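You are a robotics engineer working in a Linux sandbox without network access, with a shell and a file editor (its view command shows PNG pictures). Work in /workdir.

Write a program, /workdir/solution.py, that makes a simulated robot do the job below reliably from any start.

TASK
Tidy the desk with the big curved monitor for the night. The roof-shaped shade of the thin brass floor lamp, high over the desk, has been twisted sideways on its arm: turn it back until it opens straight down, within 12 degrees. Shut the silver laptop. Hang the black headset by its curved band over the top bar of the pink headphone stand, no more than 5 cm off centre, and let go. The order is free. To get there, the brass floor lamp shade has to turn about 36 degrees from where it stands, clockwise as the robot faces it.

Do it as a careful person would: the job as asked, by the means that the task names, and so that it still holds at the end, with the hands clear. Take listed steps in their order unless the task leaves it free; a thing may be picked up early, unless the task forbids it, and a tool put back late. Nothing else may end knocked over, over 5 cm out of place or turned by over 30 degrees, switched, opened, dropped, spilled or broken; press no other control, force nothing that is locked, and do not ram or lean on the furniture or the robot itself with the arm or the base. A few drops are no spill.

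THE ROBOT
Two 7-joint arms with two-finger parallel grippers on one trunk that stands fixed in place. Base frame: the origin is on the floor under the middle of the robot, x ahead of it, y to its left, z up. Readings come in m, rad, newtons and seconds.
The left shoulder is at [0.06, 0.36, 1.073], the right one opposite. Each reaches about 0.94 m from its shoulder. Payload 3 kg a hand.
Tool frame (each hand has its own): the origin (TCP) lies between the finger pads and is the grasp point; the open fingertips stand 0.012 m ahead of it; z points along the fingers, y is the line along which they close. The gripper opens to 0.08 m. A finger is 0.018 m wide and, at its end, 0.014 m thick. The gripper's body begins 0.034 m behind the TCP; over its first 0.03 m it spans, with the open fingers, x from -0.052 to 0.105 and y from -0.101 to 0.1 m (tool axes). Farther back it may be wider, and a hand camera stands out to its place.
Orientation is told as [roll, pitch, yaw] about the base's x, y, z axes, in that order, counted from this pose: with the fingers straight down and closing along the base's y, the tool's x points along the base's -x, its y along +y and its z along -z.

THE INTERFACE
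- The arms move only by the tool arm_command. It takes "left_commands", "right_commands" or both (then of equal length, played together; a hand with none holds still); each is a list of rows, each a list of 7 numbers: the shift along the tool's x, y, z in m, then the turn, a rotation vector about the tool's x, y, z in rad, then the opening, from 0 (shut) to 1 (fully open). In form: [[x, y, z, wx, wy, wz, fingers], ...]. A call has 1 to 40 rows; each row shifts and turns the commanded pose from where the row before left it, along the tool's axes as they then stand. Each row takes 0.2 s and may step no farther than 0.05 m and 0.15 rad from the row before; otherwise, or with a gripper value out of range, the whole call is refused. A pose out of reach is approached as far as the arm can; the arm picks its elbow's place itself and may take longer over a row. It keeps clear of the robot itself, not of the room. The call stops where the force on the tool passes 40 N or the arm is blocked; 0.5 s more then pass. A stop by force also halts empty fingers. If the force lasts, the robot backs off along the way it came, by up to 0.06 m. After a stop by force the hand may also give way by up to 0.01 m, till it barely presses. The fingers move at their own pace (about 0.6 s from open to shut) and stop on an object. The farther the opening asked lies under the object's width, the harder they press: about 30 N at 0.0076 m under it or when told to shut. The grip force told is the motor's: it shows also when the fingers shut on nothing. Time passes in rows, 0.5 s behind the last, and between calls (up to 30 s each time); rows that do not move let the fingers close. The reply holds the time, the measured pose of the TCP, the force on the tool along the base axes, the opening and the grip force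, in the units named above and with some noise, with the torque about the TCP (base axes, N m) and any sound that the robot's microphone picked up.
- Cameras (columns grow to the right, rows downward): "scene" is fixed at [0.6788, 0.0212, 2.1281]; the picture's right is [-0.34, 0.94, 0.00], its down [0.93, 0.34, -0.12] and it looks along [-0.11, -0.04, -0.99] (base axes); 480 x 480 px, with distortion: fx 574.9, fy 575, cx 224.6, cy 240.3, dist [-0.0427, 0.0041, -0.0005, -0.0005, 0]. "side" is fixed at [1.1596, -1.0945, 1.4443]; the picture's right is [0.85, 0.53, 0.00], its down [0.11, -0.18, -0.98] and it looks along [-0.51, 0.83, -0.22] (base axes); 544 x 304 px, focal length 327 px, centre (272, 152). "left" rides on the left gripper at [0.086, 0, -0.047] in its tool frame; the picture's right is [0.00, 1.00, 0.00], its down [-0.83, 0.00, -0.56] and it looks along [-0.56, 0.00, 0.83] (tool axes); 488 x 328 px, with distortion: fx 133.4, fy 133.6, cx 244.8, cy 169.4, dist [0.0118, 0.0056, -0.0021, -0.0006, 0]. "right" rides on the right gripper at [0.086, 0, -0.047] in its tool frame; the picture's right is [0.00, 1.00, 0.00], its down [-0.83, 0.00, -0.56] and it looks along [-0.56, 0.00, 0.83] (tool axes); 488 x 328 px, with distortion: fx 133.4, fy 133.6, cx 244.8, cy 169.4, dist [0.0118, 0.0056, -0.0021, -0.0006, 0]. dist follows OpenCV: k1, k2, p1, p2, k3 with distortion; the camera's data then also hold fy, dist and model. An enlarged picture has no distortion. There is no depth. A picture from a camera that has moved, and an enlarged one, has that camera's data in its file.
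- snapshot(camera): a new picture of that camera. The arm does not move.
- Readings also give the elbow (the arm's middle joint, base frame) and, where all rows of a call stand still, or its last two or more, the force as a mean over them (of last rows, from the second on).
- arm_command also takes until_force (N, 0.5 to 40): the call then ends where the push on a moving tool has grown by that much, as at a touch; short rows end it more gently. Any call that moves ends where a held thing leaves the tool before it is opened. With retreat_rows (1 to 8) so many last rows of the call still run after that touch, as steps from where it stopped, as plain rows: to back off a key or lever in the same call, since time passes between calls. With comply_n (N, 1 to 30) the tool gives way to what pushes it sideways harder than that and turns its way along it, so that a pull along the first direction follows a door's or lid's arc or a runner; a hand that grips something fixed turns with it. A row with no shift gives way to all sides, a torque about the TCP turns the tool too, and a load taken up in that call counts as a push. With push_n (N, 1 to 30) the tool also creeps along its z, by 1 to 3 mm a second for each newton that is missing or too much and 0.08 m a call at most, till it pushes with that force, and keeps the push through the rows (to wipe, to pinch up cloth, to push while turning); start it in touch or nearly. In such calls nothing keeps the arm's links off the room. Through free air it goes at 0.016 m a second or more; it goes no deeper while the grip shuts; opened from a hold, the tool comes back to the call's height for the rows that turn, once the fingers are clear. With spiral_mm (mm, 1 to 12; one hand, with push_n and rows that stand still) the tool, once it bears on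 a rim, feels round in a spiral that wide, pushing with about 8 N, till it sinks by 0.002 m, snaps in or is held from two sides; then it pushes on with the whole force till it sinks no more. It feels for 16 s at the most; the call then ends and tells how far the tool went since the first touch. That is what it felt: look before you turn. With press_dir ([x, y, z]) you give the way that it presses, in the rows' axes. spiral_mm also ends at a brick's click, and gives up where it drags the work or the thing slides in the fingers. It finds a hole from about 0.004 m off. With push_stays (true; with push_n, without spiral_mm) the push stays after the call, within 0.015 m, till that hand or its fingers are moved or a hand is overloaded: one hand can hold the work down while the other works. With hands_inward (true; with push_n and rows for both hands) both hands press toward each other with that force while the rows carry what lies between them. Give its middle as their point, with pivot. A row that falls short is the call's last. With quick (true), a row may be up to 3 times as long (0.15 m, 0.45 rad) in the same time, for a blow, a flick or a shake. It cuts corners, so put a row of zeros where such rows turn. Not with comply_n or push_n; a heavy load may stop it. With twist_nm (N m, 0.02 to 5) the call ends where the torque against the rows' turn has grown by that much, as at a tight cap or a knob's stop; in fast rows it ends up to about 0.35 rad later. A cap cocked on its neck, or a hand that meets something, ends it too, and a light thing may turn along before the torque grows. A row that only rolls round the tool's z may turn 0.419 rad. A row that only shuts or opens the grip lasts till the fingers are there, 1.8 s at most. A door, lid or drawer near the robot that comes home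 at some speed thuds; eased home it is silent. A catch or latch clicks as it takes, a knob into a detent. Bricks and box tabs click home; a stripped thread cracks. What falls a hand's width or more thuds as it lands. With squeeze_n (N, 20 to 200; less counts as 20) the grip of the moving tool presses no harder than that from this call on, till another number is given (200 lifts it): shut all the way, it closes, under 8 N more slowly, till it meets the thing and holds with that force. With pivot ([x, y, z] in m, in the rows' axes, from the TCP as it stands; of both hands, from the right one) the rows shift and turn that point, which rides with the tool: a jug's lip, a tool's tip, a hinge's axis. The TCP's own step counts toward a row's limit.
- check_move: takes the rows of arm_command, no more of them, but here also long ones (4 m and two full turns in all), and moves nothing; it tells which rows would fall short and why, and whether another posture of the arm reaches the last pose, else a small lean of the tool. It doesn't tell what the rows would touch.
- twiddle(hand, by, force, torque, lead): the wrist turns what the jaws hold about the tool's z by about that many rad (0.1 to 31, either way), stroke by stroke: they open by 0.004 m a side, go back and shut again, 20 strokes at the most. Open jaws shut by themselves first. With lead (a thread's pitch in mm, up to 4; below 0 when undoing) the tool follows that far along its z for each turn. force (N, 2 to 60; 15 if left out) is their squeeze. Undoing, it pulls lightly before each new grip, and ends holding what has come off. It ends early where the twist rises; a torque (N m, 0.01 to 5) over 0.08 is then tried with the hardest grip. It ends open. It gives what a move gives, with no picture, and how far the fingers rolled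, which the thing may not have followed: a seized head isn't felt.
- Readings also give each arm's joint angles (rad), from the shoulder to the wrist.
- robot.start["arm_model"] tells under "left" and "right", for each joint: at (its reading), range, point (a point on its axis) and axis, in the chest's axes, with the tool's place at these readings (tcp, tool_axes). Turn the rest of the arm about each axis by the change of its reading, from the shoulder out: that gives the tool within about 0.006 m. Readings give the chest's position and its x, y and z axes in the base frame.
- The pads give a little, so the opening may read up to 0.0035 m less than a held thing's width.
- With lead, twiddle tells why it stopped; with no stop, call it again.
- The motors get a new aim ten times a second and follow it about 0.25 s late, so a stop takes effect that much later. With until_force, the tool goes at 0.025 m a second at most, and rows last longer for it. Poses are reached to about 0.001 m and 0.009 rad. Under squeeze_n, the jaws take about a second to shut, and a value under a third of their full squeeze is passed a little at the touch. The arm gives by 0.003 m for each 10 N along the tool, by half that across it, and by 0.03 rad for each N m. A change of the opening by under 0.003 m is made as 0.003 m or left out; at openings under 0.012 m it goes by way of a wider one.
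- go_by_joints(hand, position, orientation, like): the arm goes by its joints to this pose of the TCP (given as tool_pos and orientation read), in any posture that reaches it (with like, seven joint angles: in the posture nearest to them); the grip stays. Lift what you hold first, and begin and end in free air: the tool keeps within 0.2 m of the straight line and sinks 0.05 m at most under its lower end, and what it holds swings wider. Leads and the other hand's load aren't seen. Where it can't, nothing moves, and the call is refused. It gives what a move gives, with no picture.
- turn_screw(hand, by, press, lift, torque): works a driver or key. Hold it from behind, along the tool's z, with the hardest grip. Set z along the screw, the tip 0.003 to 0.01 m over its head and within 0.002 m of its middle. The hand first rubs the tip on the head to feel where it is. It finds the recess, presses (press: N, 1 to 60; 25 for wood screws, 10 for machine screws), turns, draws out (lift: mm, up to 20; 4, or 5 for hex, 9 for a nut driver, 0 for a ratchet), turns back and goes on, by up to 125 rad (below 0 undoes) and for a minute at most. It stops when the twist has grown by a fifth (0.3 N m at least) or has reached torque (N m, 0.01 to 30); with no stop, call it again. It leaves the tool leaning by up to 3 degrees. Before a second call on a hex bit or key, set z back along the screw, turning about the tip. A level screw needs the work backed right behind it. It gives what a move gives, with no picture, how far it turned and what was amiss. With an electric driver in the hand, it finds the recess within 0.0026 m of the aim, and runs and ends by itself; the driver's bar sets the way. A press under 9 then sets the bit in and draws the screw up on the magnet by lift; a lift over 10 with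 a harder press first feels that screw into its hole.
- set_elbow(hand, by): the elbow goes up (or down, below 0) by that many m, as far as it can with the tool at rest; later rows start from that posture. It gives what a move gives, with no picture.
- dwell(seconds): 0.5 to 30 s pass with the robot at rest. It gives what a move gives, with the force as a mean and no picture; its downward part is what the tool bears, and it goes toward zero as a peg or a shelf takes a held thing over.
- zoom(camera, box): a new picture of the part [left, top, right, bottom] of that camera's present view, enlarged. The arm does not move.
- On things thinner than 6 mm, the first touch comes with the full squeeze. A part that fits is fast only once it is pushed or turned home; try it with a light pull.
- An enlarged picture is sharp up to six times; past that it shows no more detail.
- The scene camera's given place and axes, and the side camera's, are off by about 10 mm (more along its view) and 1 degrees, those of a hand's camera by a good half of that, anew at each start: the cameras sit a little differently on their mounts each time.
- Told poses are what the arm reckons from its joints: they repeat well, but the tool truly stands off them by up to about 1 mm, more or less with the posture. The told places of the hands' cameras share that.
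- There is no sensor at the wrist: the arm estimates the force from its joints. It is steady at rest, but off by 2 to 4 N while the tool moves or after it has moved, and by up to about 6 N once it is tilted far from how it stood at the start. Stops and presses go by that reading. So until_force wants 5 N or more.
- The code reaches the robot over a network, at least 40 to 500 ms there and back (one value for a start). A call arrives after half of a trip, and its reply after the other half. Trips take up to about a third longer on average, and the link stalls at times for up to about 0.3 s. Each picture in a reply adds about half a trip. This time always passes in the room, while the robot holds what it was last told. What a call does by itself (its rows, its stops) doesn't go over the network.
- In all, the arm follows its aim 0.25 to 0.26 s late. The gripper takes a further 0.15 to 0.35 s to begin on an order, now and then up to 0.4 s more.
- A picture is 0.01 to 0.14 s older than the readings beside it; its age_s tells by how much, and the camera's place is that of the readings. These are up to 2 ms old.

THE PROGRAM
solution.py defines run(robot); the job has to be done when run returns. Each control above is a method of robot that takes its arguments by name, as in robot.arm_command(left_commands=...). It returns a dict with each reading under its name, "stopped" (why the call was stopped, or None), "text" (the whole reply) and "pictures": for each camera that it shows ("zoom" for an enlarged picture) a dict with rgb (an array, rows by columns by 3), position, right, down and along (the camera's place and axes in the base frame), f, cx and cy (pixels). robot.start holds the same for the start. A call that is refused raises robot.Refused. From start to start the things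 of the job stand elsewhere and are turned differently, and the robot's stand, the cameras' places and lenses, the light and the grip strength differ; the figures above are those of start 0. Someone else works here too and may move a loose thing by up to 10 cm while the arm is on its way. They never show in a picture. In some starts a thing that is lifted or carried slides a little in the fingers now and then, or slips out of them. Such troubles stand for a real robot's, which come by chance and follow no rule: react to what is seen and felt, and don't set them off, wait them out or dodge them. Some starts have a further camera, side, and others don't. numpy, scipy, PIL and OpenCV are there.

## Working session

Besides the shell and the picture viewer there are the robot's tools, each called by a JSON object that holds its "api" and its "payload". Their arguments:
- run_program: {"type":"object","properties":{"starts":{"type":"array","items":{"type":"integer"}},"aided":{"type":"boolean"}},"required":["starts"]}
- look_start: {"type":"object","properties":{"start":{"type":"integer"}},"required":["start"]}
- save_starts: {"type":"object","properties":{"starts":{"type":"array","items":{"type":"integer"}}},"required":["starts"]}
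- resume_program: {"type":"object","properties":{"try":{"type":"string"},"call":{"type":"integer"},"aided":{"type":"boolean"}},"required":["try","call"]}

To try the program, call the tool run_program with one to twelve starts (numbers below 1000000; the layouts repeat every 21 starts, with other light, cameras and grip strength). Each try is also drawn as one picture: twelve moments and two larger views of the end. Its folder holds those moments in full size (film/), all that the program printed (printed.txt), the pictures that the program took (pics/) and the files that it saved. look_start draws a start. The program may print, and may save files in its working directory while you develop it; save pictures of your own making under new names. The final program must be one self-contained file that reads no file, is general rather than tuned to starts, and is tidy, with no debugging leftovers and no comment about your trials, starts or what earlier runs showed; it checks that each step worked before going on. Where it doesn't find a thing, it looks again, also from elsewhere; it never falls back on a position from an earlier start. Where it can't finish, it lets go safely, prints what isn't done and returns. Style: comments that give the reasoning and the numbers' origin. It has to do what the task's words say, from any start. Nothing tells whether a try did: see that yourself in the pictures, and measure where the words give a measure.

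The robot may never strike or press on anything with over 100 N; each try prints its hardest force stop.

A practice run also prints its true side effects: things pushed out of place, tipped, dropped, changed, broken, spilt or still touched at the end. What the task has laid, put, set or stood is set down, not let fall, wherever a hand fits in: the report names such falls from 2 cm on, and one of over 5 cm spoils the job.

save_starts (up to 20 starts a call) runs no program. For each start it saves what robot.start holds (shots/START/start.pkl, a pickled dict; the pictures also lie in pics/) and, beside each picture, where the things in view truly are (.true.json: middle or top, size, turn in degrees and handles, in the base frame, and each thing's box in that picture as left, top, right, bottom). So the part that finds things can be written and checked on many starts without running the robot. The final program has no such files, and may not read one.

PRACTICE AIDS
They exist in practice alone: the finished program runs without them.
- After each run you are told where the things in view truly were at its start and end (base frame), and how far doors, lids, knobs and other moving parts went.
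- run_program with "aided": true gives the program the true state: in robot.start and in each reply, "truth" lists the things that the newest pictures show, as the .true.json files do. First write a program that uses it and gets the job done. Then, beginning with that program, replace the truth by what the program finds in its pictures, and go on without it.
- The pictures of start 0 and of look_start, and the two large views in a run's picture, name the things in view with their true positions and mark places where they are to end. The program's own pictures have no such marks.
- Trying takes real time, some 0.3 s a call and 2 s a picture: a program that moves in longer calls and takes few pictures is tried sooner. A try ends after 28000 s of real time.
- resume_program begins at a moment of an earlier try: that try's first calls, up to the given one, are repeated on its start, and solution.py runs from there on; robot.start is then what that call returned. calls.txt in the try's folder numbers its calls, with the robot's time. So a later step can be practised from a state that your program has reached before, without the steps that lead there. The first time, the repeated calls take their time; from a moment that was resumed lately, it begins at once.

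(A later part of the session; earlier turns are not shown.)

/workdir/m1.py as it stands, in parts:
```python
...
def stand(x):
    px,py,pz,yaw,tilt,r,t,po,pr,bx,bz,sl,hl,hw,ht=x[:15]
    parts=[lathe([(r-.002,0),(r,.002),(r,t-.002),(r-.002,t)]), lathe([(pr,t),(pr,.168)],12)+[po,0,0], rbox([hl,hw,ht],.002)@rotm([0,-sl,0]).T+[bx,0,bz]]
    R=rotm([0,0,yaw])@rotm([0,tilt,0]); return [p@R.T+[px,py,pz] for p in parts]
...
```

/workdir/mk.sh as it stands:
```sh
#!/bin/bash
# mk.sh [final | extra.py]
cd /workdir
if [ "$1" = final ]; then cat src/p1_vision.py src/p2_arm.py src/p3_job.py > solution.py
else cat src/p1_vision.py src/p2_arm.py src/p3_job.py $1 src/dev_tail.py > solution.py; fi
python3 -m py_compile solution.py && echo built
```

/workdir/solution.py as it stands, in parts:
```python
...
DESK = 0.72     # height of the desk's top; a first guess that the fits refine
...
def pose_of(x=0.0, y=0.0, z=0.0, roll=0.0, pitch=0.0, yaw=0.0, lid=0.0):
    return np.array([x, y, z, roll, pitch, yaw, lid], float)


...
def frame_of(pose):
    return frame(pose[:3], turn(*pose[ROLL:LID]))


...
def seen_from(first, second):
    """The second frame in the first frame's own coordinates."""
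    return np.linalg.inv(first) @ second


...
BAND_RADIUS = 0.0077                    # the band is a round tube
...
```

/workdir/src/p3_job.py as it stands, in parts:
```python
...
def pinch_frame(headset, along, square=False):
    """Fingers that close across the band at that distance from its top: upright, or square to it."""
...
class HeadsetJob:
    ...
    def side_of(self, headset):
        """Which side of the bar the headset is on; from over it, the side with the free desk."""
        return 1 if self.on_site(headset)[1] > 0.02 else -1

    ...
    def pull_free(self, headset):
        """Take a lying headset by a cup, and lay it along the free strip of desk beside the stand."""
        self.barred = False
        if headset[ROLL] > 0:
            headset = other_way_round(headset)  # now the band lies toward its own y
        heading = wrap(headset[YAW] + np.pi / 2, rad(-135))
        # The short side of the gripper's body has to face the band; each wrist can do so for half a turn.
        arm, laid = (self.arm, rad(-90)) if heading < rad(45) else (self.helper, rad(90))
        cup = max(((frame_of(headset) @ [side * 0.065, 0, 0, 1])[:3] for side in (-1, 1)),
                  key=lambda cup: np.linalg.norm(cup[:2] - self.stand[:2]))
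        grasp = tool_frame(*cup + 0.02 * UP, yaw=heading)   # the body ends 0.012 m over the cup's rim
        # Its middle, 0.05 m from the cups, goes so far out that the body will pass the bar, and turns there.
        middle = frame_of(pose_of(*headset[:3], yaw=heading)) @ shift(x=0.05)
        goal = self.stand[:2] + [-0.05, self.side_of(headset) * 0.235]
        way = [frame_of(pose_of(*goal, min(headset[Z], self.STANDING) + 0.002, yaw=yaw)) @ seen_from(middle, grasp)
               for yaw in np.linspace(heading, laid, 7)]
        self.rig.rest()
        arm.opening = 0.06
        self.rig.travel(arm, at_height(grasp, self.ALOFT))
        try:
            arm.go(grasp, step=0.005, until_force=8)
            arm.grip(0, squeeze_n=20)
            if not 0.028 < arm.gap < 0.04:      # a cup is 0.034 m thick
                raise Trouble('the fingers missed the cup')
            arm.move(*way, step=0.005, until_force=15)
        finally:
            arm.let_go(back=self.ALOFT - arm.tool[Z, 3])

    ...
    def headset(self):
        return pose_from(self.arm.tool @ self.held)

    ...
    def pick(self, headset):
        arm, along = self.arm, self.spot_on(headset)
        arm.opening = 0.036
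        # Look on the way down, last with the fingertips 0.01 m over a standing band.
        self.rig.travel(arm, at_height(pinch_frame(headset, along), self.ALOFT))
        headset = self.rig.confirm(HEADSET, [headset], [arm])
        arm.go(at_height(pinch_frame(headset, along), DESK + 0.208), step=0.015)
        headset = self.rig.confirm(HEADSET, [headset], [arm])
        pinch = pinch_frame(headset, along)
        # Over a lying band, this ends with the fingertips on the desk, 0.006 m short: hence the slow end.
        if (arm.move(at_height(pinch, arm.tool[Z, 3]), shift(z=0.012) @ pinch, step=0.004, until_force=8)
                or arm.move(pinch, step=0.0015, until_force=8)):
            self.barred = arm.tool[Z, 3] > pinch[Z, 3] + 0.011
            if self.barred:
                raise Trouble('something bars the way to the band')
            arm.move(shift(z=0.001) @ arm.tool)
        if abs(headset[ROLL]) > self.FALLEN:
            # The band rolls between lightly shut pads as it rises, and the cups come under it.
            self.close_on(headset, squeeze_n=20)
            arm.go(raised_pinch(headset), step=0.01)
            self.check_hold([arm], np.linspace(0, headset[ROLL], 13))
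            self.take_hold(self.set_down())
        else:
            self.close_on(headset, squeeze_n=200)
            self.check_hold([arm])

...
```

```bash
cd /workdir && sed -n 420,560p src/p3_job.py; cat src/dev_tail.py; cat x_drop.py; cat lg.sh
```

```text
        self.arm.grip(self.CAGE)    # it settles between the fingers before they leave
        self.arm.grip(0.05)
        self.arm.go(shift(z=0.07) @ self.arm.tool, step=0.02)
        self.helper.go(tool_frame(*LOOKOUTS[0][1]), exact=False)
        return headset


# ---------------------------------------------------------------- the laptop

class LaptopJob:
    """Shuts the laptop with the right hand."""

    KINDS = [(thing, [pose_of(z=DESK + 0.016, yaw=rad(yaw), lid=rad(lid))
                      for yaw in range(-72, 73, 8) for lid in lids])
             for thing, lids in ((LAPTOP, (80, 92, 104, 116, 128)), (COVER, (0, 20, 40)))]
    SIGHTS = [(-30, 42, 0.46), (0, 52, 0.46), (35, 32, 0.46)]
    COVER_SIGHTS = [(40, 30, 0.42), (-20, 35, 0.42)]
    # Pushed from behind, an upright lid would shove the laptop over the desk. From
    # this angle on, the push goes mostly into the desk.
    TIPPED = rad(52)
    SHUT = rad(1.5)     # the fit gives the angle to half a degree

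    def __init__(self, rig):
        self.rig, self.arm = rig, rig.right
        self.laptop = None  # kept between tries, as a half shut lid is hard to find from afar

    def do(self):
        if self.laptop is None or self.laptop[LID] > self.TIPPED + rad(18):
            self.laptop = self.rig.locate(self.KINDS, DESK_SPACE, self.arm, self.SIGHTS)
        if self.laptop[LID] > self.TIPPED + rad(18):
            self.tip_lid()
        laptop, self.laptop = self.laptop, None
        if laptop[LID] > self.SHUT:
            self.press_lid(laptop)
        self.laptop = self.rig.measure(COVER, laptop, self.arm, self.COVER_SIGHTS)
        if self.laptop[LID] > self.SHUT:
            raise Trouble(f'the lid is still {np.degrees(self.laptop[LID]):.0f} degrees open')

    def lid_angle(self, laptop):
        """The angle at which the fingertips stand over the hinge."""
        x, _, z, _ = np.linalg.inv(frame_of(laptop)) @ self.arm.tool @ [0, 0, 0.012, 1]
        return np.arctan2(z, -x)

    def tip_lid(self):
        """Take the lid by the middle of its top edge and swing it forward."""
        arm, laptop = self.arm, self.laptop

        def on_lid(lid, radius, lead):
            # The pads give enough for the hand to lead the lid, which spares the arm's reach.
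            return (frame_of(laptop) @ spin(pitch=lid) @ shift(-radius, 0, COVER_HEIGHT / 2)
                    @ spin(pitch=-lead - np.pi / 2) @ tool_frame(0, 0, 0, yaw=rad(90)))

        arm.opening = 0.04
        above = on_lid(laptop[LID], 0.26, rad(14))      # the lid is 0.222 m long
        arm.go(shift(-0.06, 0, 0.06) @ above, above)
        try:
            laptop = self.laptop = self.rig.confirm(LAPTOP, [laptop], [arm])
            arm.go(on_lid(laptop[LID], 0.212, rad(8)), step=0.015, until_force=12)
            arm.grip(0, squeeze_n=200)
            if not 0.003 < arm.gap < 0.012:     # the lid reads 0.007
                raise Trouble('the fingers missed the lid')
            # Bearing down along the lid keeps the laptop from sliding or rearing up.
            arm.play([[0] * 6] * 3, push_n=20)
            arm.move(*[on_lid(lid, 0.212, rad(8) * (lid / self.TIPPED - 1))
                       for lid in np.linspace(laptop[LID], self.TIPPED, 53)[1:]], push_n=20)
            laptop[LID] = self.lid_angle(laptop)
        finally:
            arm.let_go(back=0.05)
        if laptop[LID] > self.TIPPED + rad(18):
            raise Trouble('the lid did not come along')

    def press_lid(self, laptop):
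        """Push the lid home from above with the shut fingertips."""
        arm, start = self.arm, laptop[LID]

        def on_cover(lid, gap=0.0):
            # The fingers are 0.012 m long and about as thick; they touch 0.02 to 0.03 m from the edge.
            tip = frame_of(laptop) @ spin(pitch=lid) @ [-0.19 - 0.016 * lid, 0, COVER_HEIGHT + gap, 1]
            return tool_frame(*tip[:3] + 0.012 * (turn(yaw=laptop[YAW])[:, 0] * np.sin(lid) + UP),
                              yaw=laptop[YAW] + np.pi / 2)

        arm.opening = 0
        arm.go(shift(z=0.04) @ on_cover(start, 0.03), on_cover(start, 0.015))
        try:
            if start > rad(5):
                arm.go(*[on_cover(lid) for lid in np.linspace(start, rad(4), 17)], exact=False)
            # At 5 mm a second it comes home without a thud; the touch ends the move.
            arm.move(on_cover(0, -0.012), step=0.001, until_force=18)
            laptop[LID] = max(0.0, self.lid_angle(laptop) - COVER_HEIGHT / 0.19)
        finally:
            arm.move(shift(z=0.12) @ arm.tool)
            arm.opening = FULL_GAP


# ------------------------------------------------------------------- the job

TRIES = 8


def attempt(name, step, rig):
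    """Do a step and rest the arms. Each try begins by looking, so it takes things as they are."""
    for _ in range(TRIES):
        try:
            step()
            rig.rest()
            return True
        except Trouble as trouble:
            print(f'{name}: {trouble}')
    return False


def run(robot):
    rig = Rig(robot)
    lamp, headset, laptop = LampJob(rig), HeadsetJob(rig), LaptopJob(rig)
    attempt('Looking for the lamp', lamp.spot, rig)
    # The headset stands where the hand that shuts the laptop needs room, so it goes first.
    # The lamp goes last, when the things on the desk have shown how the cameras sit.
    jobs = {'Hanging the headset': headset, 'Shutting the laptop': laptop, 'Levelling the shade': lamp}
    undone = [name for name, job in jobs.items() if not attempt(name, job.do, rig)]
    if headset.hung is not None and not attempt('Checking the headset', headset.do, rig):
        undone.append('Hanging the headset')
    attempt('Resting the arms', rig.rest, rig)
    print('Not done: ' + '; '.join(undone) if undone else 'Done.')


# ======================= DEV ONLY: logging against the truth =======================
import pickle, builtins, time as _time, traceback
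np.set_printoptions(precision=4, suppress=True, linewidth=220)
_log = open('log.txt', 'w'); _T = {}; _dump = []; _R = {}
def log(*a): builtins.print(*a, file=_log, flush=True)
def print(*a): log('PRINT', *a); builtins.print(*a)
def true_pose(name):
    if name == 'lamp shade' and 'brass floor lamp shade' in _T:
        t = _T['brass floor lamp shade']; return pose_of(*(np.array(t['pivot']) - [0.196, 0, 0]), rad(t['now']))
    if name == 'headphone stand' and name in _T:
        t = _T[name]; return pose_of(*t['centre'][:2], t['foot_top_z'][0] + 0.001, 0, 0, rad(t['yaw'] + 90)) + pose_of(0.0024)
    if name == 'headset' and name in _T:
        t = _T[name]; return pose_of(*t['centre'][:2], t['centre'][2] - 0.051, rad(t['tilt']), 0, rad(t['yaw'] + 90))
    if 'laptop' in name and 'silver laptop lid' in _T:
        t = _T['silver laptop lid']; return pose_of(*t['pivot'], 0, 0, -np.arctan2(t['axis'][0], t['axis'][1]), rad(t['now']))
def err(name, pose):
    t = true_pose(name)
    if t is None: return pose.round(3).tolist()
    e = pose - t
    if name == 'headset':
        e[:3] = (frame_of(pose) @ [0, 0, 0.051, 1])[:3] - _T[name]['centre']; e[YAW] = wrap(e[YAW], -np.pi / 2, np.pi); e[ROLL] = pose[ROLL]
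    return (e * [1000, 1000, 1000, 57.3, 57.3, 57.3, 57.3]).round(1).tolist(), ('tilt', _T[name]['tilt']) if name == 'headset' else ''
class Spy:
    def __init__(s, robot):
        s._r = robot; s.start = robot.start; s.Refused = robot.Refused; s.n = 0; s.note(robot.start)
        if 'left' not in s.start.get('pictures', {}) or 'left_tool_pos' not in s.start:
            s.start = dict(robot.dwell(seconds=0.5)); s.note(s.start)
            s.start['pictures'] = {h: robot.snapshot(camera=h)['pictures'][h] for h in HANDS}
    def note(s, r):
        for t in r.get('truth', []):
            old = _T.get(t['name'])
            if old and np.linalg.norm(np.array(old['centre']) - t['centre']) > 0.0025 and t['name'] in ('headset','headphone stand','silver laptop','desk calendar'): log('    truth', t['name'], old['centre'], '->', t['centre'], t.get('yaw'), t.get('tilt'))
            _T[t['name']] = t
    def __getattr__(s, k):
        f = getattr(s._r, k)
        def call(**kw):
            r = f(**kw); s.n += 1; s.note(r)
            if k in ('arm_command', 'go_by_joints'):
                h = 'left' if 'left_commands' in kw or kw.get('hand') == 'left' else 'right'
                log('  #%d' % s.n, h[0].upper(), len(kw.get(h + '_commands', [])), {a: b for a, b in kw.items() if 'commands' not in a}, 't', r['time'], r[h + '_tool_pos'], np.degrees(r[h + '_orientation']).round().tolist(), 'F', r[h + '_contact_force'], 'gap', r[h + '_finger_gap'], 'q', np.round(r[h + '_joint angles'], 1).tolist(), 'E', np.round(r[h + '_elbow'], 2).tolist(), (r['stopped'] or '')[:90], [l[:150] for l in r['text'].split('\n') if 'sound' in l.lower() or 'heard' in l.lower() or 'short' in l.lower()] or '')
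            return r
        return call
_fit, _search, _go, _vinit, _run = Eyes.best_fit, Eyes.search, Arm.go, View.__init__, run
def tname(thing): return [k for k, v in globals().items() if v is thing and k.isupper()][0]
def vinit(self, picture, hand): _vinit(self, picture, hand); self.hand = hand; self.n = _R['spy'].n
_U = [1000, 1000, 1000, 57.3, 57.3, 57.3, 57.3]
def fit(self, thing, guesses, views):
    m = (self.mounts.copy(), self.doubt.copy()); f = _fit(self, thing, guesses, views); guess = guesses[0]; learn = True; reach = 0
    if not _R.get('in'):
        log('FIT', tname(thing), [v.n for v in views], f.support.round(2), 'err', *err(thing.name, f.pose), 'moved', ((f.pose - guess) * _U).round(1).tolist(), *(['mounts', (f.mounts * 1000).round(1).tolist()] if learn else []))
        _dump.append(dict(kind='fit', name=thing.name, T=tname(thing), guess=guess.copy(), views=[(v.n, v.hand) for v in views], reach=reach, learn=learn, mounts=m, pose=f.pose.copy(), support=f.support, truth=true_pose(thing.name)))
    return f
def search(self, thing, guesses, views, offsets=np.zeros((1, 3))):
    _R['in'] = 1; t = _time.process_time(); m = (self.mounts.copy(), self.doubt.copy()); f = _search(self, thing, guesses, views, offsets); _R['in'] = 0
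    log('SEARCH' if len(offsets) > 1 else 'CONFIRM', tname(thing), [v.n for v in views], f.support.round(2), 'err', *err(thing.name, f.pose), 'pose', (f.pose * _U).round(1).tolist(), '%.1fs' % (_time.process_time() - t))
    _dump.append(dict(kind='search' if len(offsets) > 1 else 'confirm', name=thing.name, T=tname(thing), guesses=guesses, offsets=offsets, views=[(v.n, v.hand) for v in views], mounts=m, pose=f.pose.copy(), support=f.support, truth=true_pose(thing.name)))
    return f
def go(self, *goals, **kw):
    try: _go(self, *goals, **kw)
    finally:
        d, a = apart(self.tool, goals[-1])
        if d > 0.003 or a > 0.02: log('    SHORT %.4f %.3f' % (d, a))
Eyes.best_fit, Eyes.search, Arm.go, View.__init__ = fit, search, go, vinit
def run(robot):
    _R['spy'] = Spy(robot)
    try: _run(_R['spy'])
    except Exception: log(traceback.format_exc()); raise
    finally: pickle.dump(_dump, open('dump.pkl', 'wb'))


# practice only: let the headset fall somewhere on its route, then go on with the real program
import zlib
_carry, _state = HeadsetJob.carry, {}
def carry(self):
    if _state.get('done'): return _carry(self)
    _state['done'] = 1
    rng = np.random.default_rng(zlib.crc32(self.arm.lens['rgb'].tobytes()) + SALT)
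    self.lift()
    a = self.headset
    b, c = [pose_from(self.site @ shift(x, -d, z)) for x, d, z, _ in self.ROUTE[:2]]
    t = rng.uniform(*RANGE)
    p = a + (b - a) * t if t < 1 else b + (c - b) * (t - 1)
    toward = abs(p[YAW]) > rad(15) or rng.random() < TOWARD
    p[ROLL] = rad(rng.uniform(4, 16)) * (np.sign(a[ROLL]) if abs(p[YAW]) > rad(15) else -1 if toward else 1)
    if t > 1: self.arm.go(self.tool_for(frame_of(b)), step=0.02)
    self.arm.go(self.tool_for(frame_of(p)), step=0.02)
    self.arm.grip(0.07); self.arm.play([[0] * 6] * 6)
    h = _T['headset']
    raise Trouble('PRACTICE DROP t=%.2f at %s yaw %.0f roll %.0f -> %s tilt %s' % (t, self.on_site(p).round(3), np.degrees(p[YAW]), np.degrees(p[ROLL]), h['centre'], h['tilt']))
HeadsetJob.carry = carry
LaptopJob.do = LampJob.do = lambda self: None
SALT, RANGE, TOWARD = 0, (0, 0.5), 0.5
#!/bin/bash
# compact log view
sed -E 's/ q \[[^]]*\] E \[[^]]*\]//; s/\.0\b//g; s/, / /g; s/stopped in row ([0-9]+) \((left|right) hand\): the force on the tool changed.*/TOUCH r\1/' $1/log.txt | cut -c1-${2:-200}
```

```bash
cd /workdir && python3 - <<'E'
import re
p='src/p3_job.py'
s=open(p).read()
s=s.replace("""        pinch = pinch_frame(headset, along)
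        # Over a lying band, this ends with the fingertips on the desk, 0.006 m short: hence the slow end.
""","""        pinch = pinch_frame(headset, along)
        pinch[Z, 3] = max(pinch[Z, 3], DESK + BAND_RADIUS - 0.002)
        # Over a lying band, this ends with the fingertips on the desk, 0.006 m short: hence the slow end.
""")
s=s.replace("""        goal = self.stand[:2] + [-0.05, self.side_of(headset) * 0.235]
        way = [frame_of(pose_of(*goal, min(headset[Z], self.STANDING) + 0.002, yaw=yaw)) @ seen_from(middle, grasp)
               for yaw in np.linspace(heading, laid, 7)]
""","""        goal = self.stand[:3] + [-0.05, self.side_of(headset) * 0.235, 0]
        goal[Z] = min(headset[Z], self.STANDING) + 0.002
        way = [frame_of(pose_of(*goal, yaw=yaw)) @ seen_from(middle, grasp)
               for yaw in np.linspace(heading, laid, 7)]
""")
open(p,'w').write(s)
E
./mk.sh; awk 'length>110' solution.py | head
```

```text
built
        fits = [self.fit(thing, guess, views, grains * thing.grain) for guess in guesses for grains in (2, 0.7)]
        t = _T['brass floor lamp shade']; return pose_of(*(np.array(t['pivot']) - [0.196, 0, 0]), rad(t['now']))
        t = _T[name]; return pose_of(*t['centre'][:2], t['foot_top_z'][0] + 0.001, 0, 0, rad(t['yaw'] + 90)) + pose_of(0.0024)
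        t = _T[name]; return pose_of(*t['centre'][:2], t['centre'][2] - 0.051, rad(t['tilt']), 0, rad(t['yaw'] + 90))
        t = _T['silver laptop lid']; return pose_of(*t['pivot'], 0, 0, -np.arctan2(t['axis'][0], t['axis'][1]), rad(t['now']))
        e[:3] = (frame_of(pose) @ [0, 0, 0.051, 1])[:3] - _T[name]['centre']; e[YAW] = wrap(e[YAW], -np.pi / 2, np.pi); e[ROLL] = pose[ROLL]
    return (e * [1000, 1000, 1000, 57.3, 57.3, 57.3, 57.3]).round(1).tolist(), ('tilt', _T[name]['tilt']) if name == 'headset' else ''
            if old and np.linalg.norm(np.array(old['centre']) - t['centre']) > 0.0025 and t['name'] in ('headset','headphone stand','silver laptop','desk calendar'): log('    truth', t['name'], old['centre'], '->', t['centre'], t.get('yaw'), t.get('tilt'))
                log('  #%d' % s.n, h[0].upper(), len(kw.get(h + '_commands', [])), {a: b for a, b in kw.items() if 'commands' not in a}, 't', r['time'], r[h + '_tool_pos'], np.degrees(r[h + '_orientation']).round().tolist(), 'F', r[h + '_contact_force'], 'gap', r[h + '_finger_gap'], 'q', np.round(r[h + '_joint angles'], 1).tolist(), 'E', np.round(r[h + '_elbow'], 2).tolist(), (r['stopped'] or '')[:90], [l[:150] for l in r['text'].split('\n') if 'sound' in l.lower() or 'heard' in l.lower() or 'short' in l.lower()] or '')
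    m = (self.mounts.copy(), self.doubt.copy()); f = _fit(self, thing, guesses, views); guess = guesses[0]; learn = True; reach = 0
```

{"api": "run_program", "payload": {"starts": [60,61,62,63,64,65]}}

```text
start 60: the program ran to its end; ended at 397 s after 187 calls; force stops 0; side effects: none; picture: runs/028_start60/film.png
truly, at the start (base frame, m): brass floor lamp shade middle [0.661, 0.017, 1.32], turned to -36.0 degrees (shut -40.0, open 40.0); silver laptop lid middle [0.735, -0.292, 0.844], turned to 104.1 degrees (shut 0.0, open 130.0); headset middle [0.45, -0.01, 0.813], turned 180.0 degrees; headphone stand middle [0.478, 0.17, 0.812], turned -90.0 degrees
truly, at the end (base frame, m): brass floor lamp shade middle [0.659, 0.008, 1.322], turned to -0.4 degrees (shut -40.0, open 40.0); silver laptop lid middle [0.61, -0.225, 0.739], turned to -0.0 degrees (shut 0.0, open 130.0); headset middle [0.488, 0.17, 0.828], turned 90.0 degrees; headphone stand middle [0.478, 0.17, 0.812], turned -90.0 degrees
truly, parts that move: brass floor lamp shade turns from -40 (shut) to 40 (open) degrees: -36 at the start, -36.5 to -0.4 on the way, -0.4 at the end; silver laptop lid turns from 0 (shut) to 130 (open) degrees: 104.1 at the start, -0 to 104.2 on the way, -0 at the end; brass floor lamp switch turns from -12 (shut) to 12 (open) degrees: -12 at the start, -12 to -12 on the way, -12 at the end; silver laptop power button slides from 0 (shut) to 2 (open) mm: -0 at the start, -0 to -0 on the way, -0 at the end; mist diffuser lid turns from 0 (shut) to 100 (open) degrees: -0 at the start, -0 to -0 on the way, -0 at the end; mist diffuser mist button slides from 0 (shut) to 2 (open) mm: -0 at the start, -0 to -0 on the way, -0 at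 the end
Hanging the headset: the left hand was stopped: stopped in row 38 (left hand): the held thing left the tool; the commanded pose is now the measured one
Done.

start 61: the program ran to its end; ended at 212 s after 121 calls; force stops 0; side effects: none; picture: runs/028_start61/film.png
truly, at the start (base frame, m): brass floor lamp shade middle [0.661, 0.017, 1.32], turned to -36.0 degrees (shut -40.0, open 40.0); silver laptop lid middle [0.735, -0.292, 0.844], turned to 104.1 degrees (shut 0.0, open 130.0); headset middle [0.45, -0.01, 0.813], turned 180.0 degrees; headphone stand middle [0.478, 0.17, 0.812], turned -90.0 degrees
truly, at the end (base frame, m): brass floor lamp shade middle [0.66, 0.01, 1.322], turned to 0.1 degrees (shut -40.0, open 40.0); silver laptop lid middle [0.61, -0.225, 0.739], turned to -0.0 degrees (shut 0.0, open 130.0); headset middle [0.488, 0.168, 0.828], turned -90.0 degrees; headphone stand middle [0.477, 0.17, 0.812], turned -90.0 degrees
truly, parts that move: brass floor lamp shade turns from -40 (shut) to 40 (open) degrees: -36 at the start, -36.8 to 0.1 on the way, 0.1 at the end; silver laptop lid turns from 0 (shut) to 130 (open) degrees: 104.1 at the start, -0 to 104.1 on the way, -0 at the end; brass floor lamp switch turns from -12 (shut) to 12 (open) degrees: -12 at the start, -12 to -12 on the way, -12 at the end; silver laptop power button slides from 0 (shut) to 2 (open) mm: -0 at the start, -0 to -0 on the way, -0 at the end; mist diffuser lid turns from 0 (shut) to 100 (open) degrees: -0 at the start, -0 to -0 on the way, -0 at the end; mist diffuser mist button slides from 0 (shut) to 2 (open) mm: -0 at the start, -0 to -0 on the way, -0 at the end
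Done.

start 62: the program ran to its end; ended at 213 s after 120 calls; force stops 0; side effects: none; picture: runs/028_start62/film.png
truly, at the start (base frame, m): brass floor lamp shade middle [0.661, 0.017, 1.32], turned to -36.0 degrees (shut -40.0, open 40.0); silver laptop lid middle [0.735, -0.292, 0.844], turned to 104.1 degrees (shut 0.0, open 130.0); headset middle [0.45, -0.01, 0.813], turned 180.0 degrees; headphone stand middle [0.478, 0.17, 0.812], turned -90.0 degrees
truly, at the end (base frame, m): brass floor lamp shade middle [0.66, 0.01, 1.322], turned to -0.7 degrees (shut -40.0, open 40.0); silver laptop lid middle [0.61, -0.225, 0.739], turned to -0.0 degrees (shut 0.0, open 130.0); headset middle [0.488, 0.17, 0.828], turned -90.0 degrees; headphone stand middle [0.478, 0.17, 0.812], turned -90.0 degrees
truly, parts that move: brass floor lamp shade turns from -40 (shut) to 40 (open) degrees: -36 at the start, -36.2 to -0.7 on the way, -0.7 at the end; silver laptop lid turns from 0 (shut) to 130 (open) degrees: 104.1 at the start, -0 to 104.2 on the way, -0 at the end; brass floor lamp switch turns from -12 (shut) to 12 (open) degrees: -12 at the start, -12 to -12 on the way, -12 at the end; silver laptop power button slides from 0 (shut) to 2 (open) mm: -0 at the start, -0 to -0 on the way, -0 at the end; mist diffuser lid turns from 0 (shut) to 100 (open) degrees: -0 at the start, -0 to -0 on the way, -0 at the end; mist diffuser mist button slides from 0 (shut) to 2 (open) mm: -0 at the start, -0 to -0 on the way, -0 at the end
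Done.

start 63: the program ran to its end; ended at 1789 s after 684 calls; force stops 0; side effects: headset tipped; headset on the floor; curved monitor was pushed out of place; headphone stand was pushed out of place; view notes was pushed out of place; headset was dropped, not set down; picture: runs/028_start63/film.png
truly, at the start (base frame, m): brass floor lamp shade middle [0.711, 0.067, 1.32], turned to -36.0 degrees (shut -40.0, open 40.0); silver laptop lid middle [0.786, -0.242, 0.844], turned to 104.1 degrees (shut 0.0, open 130.0); headset middle [0.417, 0.048, 0.813], turned -9.0 degrees; headphone stand middle [0.528, 0.22, 0.812], turned -90.0 degrees
truly, at the end (base frame, m): brass floor lamp shade middle [0.711, 0.06, 1.322], turned to -0.4 degrees (shut -40.0, open 40.0); silver laptop lid middle [0.66, -0.175, 0.739], turned to -0.0 degrees (shut 0.0, open 130.0); headset middle [-0.209, 1.128, 0.028], turned 34.0 degrees; headphone stand middle [0.595, 0.424, 0.813], turned -104.0 degrees
truly, parts that move: brass floor lamp shade turns from -40 (shut) to 40 (open) degrees: -36 at the start, -36.2 to -0.4 on the way, -0.4 at the end; silver laptop lid turns from 0 (shut) to 130 (open) degrees: 104.1 at the start, -0 to 104.3 on the way, -0 at the end; brass floor lamp switch turns from -12 (shut) to 12 (open) degrees: -12 at the start, -12 to -12 on the way, -12 at the end; curved monitor power button slides from 0 (shut) to 2 (open) mm: -0 at the start, -0 to -0 on the way, -0 at the end; silver laptop power button slides from 0 (shut) to 2 (open) mm: -0 at the start, -0 to -0 on the way, -0 at the end; mist diffuser lid turns from 0 (shut) to 100 (open) degrees: -0 at the start, -0 to -0 on the way, -0 at the end; mist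 diffuser mist button slides from 0 (shut) to 2 (open) mm: -0 at the start, -0 to -0 on the way, -0 at the end
Hanging the headset: the left hand was stopped: stopped in row 19 (left hand): the held thing left the tool; the commanded pose is now the measured one
Hanging the headset: the headset is no longer where it was
Hanging the headset: the headset is no longer where it was
Hanging the headset: the headset is no longer where it was
Hanging the headset: the headset is no longer where it was
Hanging the headset: the headset is no longer where it was
Hanging the headset: the left hand was stopped: stopped in row 40 (left hand): the held thing left the tool; the commanded pose is now the measured one
Hanging the headset: the headset was not found
Not done: Hanging the headset

start 64: the program ran to its end; ended at 202 s after 118 calls; force stops 0; side effects: none; picture: runs/028_start64/film.png
truly, at the start (base frame, m): brass floor lamp shade middle [0.661, 0.017, 1.32], turned to -36.0 degrees (shut -40.0, open 40.0); silver laptop lid middle [0.736, -0.292, 0.844], turned to 104.1 degrees (shut 0.0, open 130.0); headset middle [0.407, 0.027, 0.813], turned 90.0 degrees; headphone stand middle [0.478, 0.17, 0.812], turned -90.0 degrees
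truly, at the end (base frame, m): brass floor lamp shade middle [0.66, 0.01, 1.322], turned to -0.8 degrees (shut -40.0, open 40.0); silver laptop lid middle [0.61, -0.225, 0.739], turned to -0.0 degrees (shut 0.0, open 130.0); headset middle [0.488, 0.17, 0.828], turned 90.0 degrees; headphone stand middle [0.477, 0.17, 0.812], turned -90.0 degrees
truly, parts that move: brass floor lamp shade turns from -40 (shut) to 40 (open) degrees: -36 at the start, -36.2 to -0.8 on the way, -0.8 at the end; silver laptop lid turns from 0 (shut) to 130 (open) degrees: 104.1 at the start, -0 to 104.1 on the way, -0 at the end; brass floor lamp switch turns from -12 (shut) to 12 (open) degrees: -12 at the start, -12 to -12 on the way, -12 at the end; silver laptop power button slides from 0 (shut) to 2 (open) mm: -0 at the start, -0 to -0 on the way, -0 at the end; mist diffuser lid turns from 0 (shut) to 100 (open) degrees: -0 at the start, -0 to -0 on the way, -0 at the end; mist diffuser mist button slides from 0 (shut) to 2 (open) mm: -0 at the start, -0 to -0 on the way, -0 at the end
Done.

start 65: the program ran to its end; ended at 211 s after 120 calls; force stops 0; side effects: none; picture: runs/028_start65/film.png
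truly, at the start (base frame, m): brass floor lamp shade middle [0.661, 0.017, 1.32], turned to -36.0 degrees (shut -40.0, open 40.0); silver laptop lid middle [0.735, -0.292, 0.844], turned to 104.1 degrees (shut 0.0, open 130.0); headset middle [0.37, -0.046, 0.813], turned 0.0 degrees; headphone stand middle [0.478, 0.17, 0.812], turned -90.0 degrees
truly, at the end (base frame, m): brass floor lamp shade middle [0.66, 0.009, 1.322], turned to -0.5 degrees (shut -40.0, open 40.0); silver laptop lid middle [0.61, -0.225, 0.739], turned to -0.0 degrees (shut 0.0, open 130.0); headset middle [0.488, 0.17, 0.828], turned 89.0 degrees; headphone stand middle [0.478, 0.17, 0.812], turned -90.0 degrees
truly, parts that move: brass floor lamp shade turns from -40 (shut) to 40 (open) degrees: -36 at the start, -36.2 to -0.5 on the way, -0.5 at the end; silver laptop lid turns from 0 (shut) to 130 (open) degrees: 104.1 at the start, -0 to 104.1 on the way, -0 at the end; brass floor lamp switch turns from -12 (shut) to 12 (open) degrees: -12 at the start, -12 to -12 on the way, -12 at the end; silver laptop power button slides from 0 (shut) to 2 (open) mm: -0 at the start, -0 to -0 on the way, -0 at the end; mist diffuser lid turns from 0 (shut) to 100 (open) degrees: -0 at the start, -0 to -0 on the way, -0 at the end; mist diffuser mist button slides from 0 (shut) to 2 (open) mm: -0 at the start, -0 to -0 on the way, -0 at the end
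Done.
```

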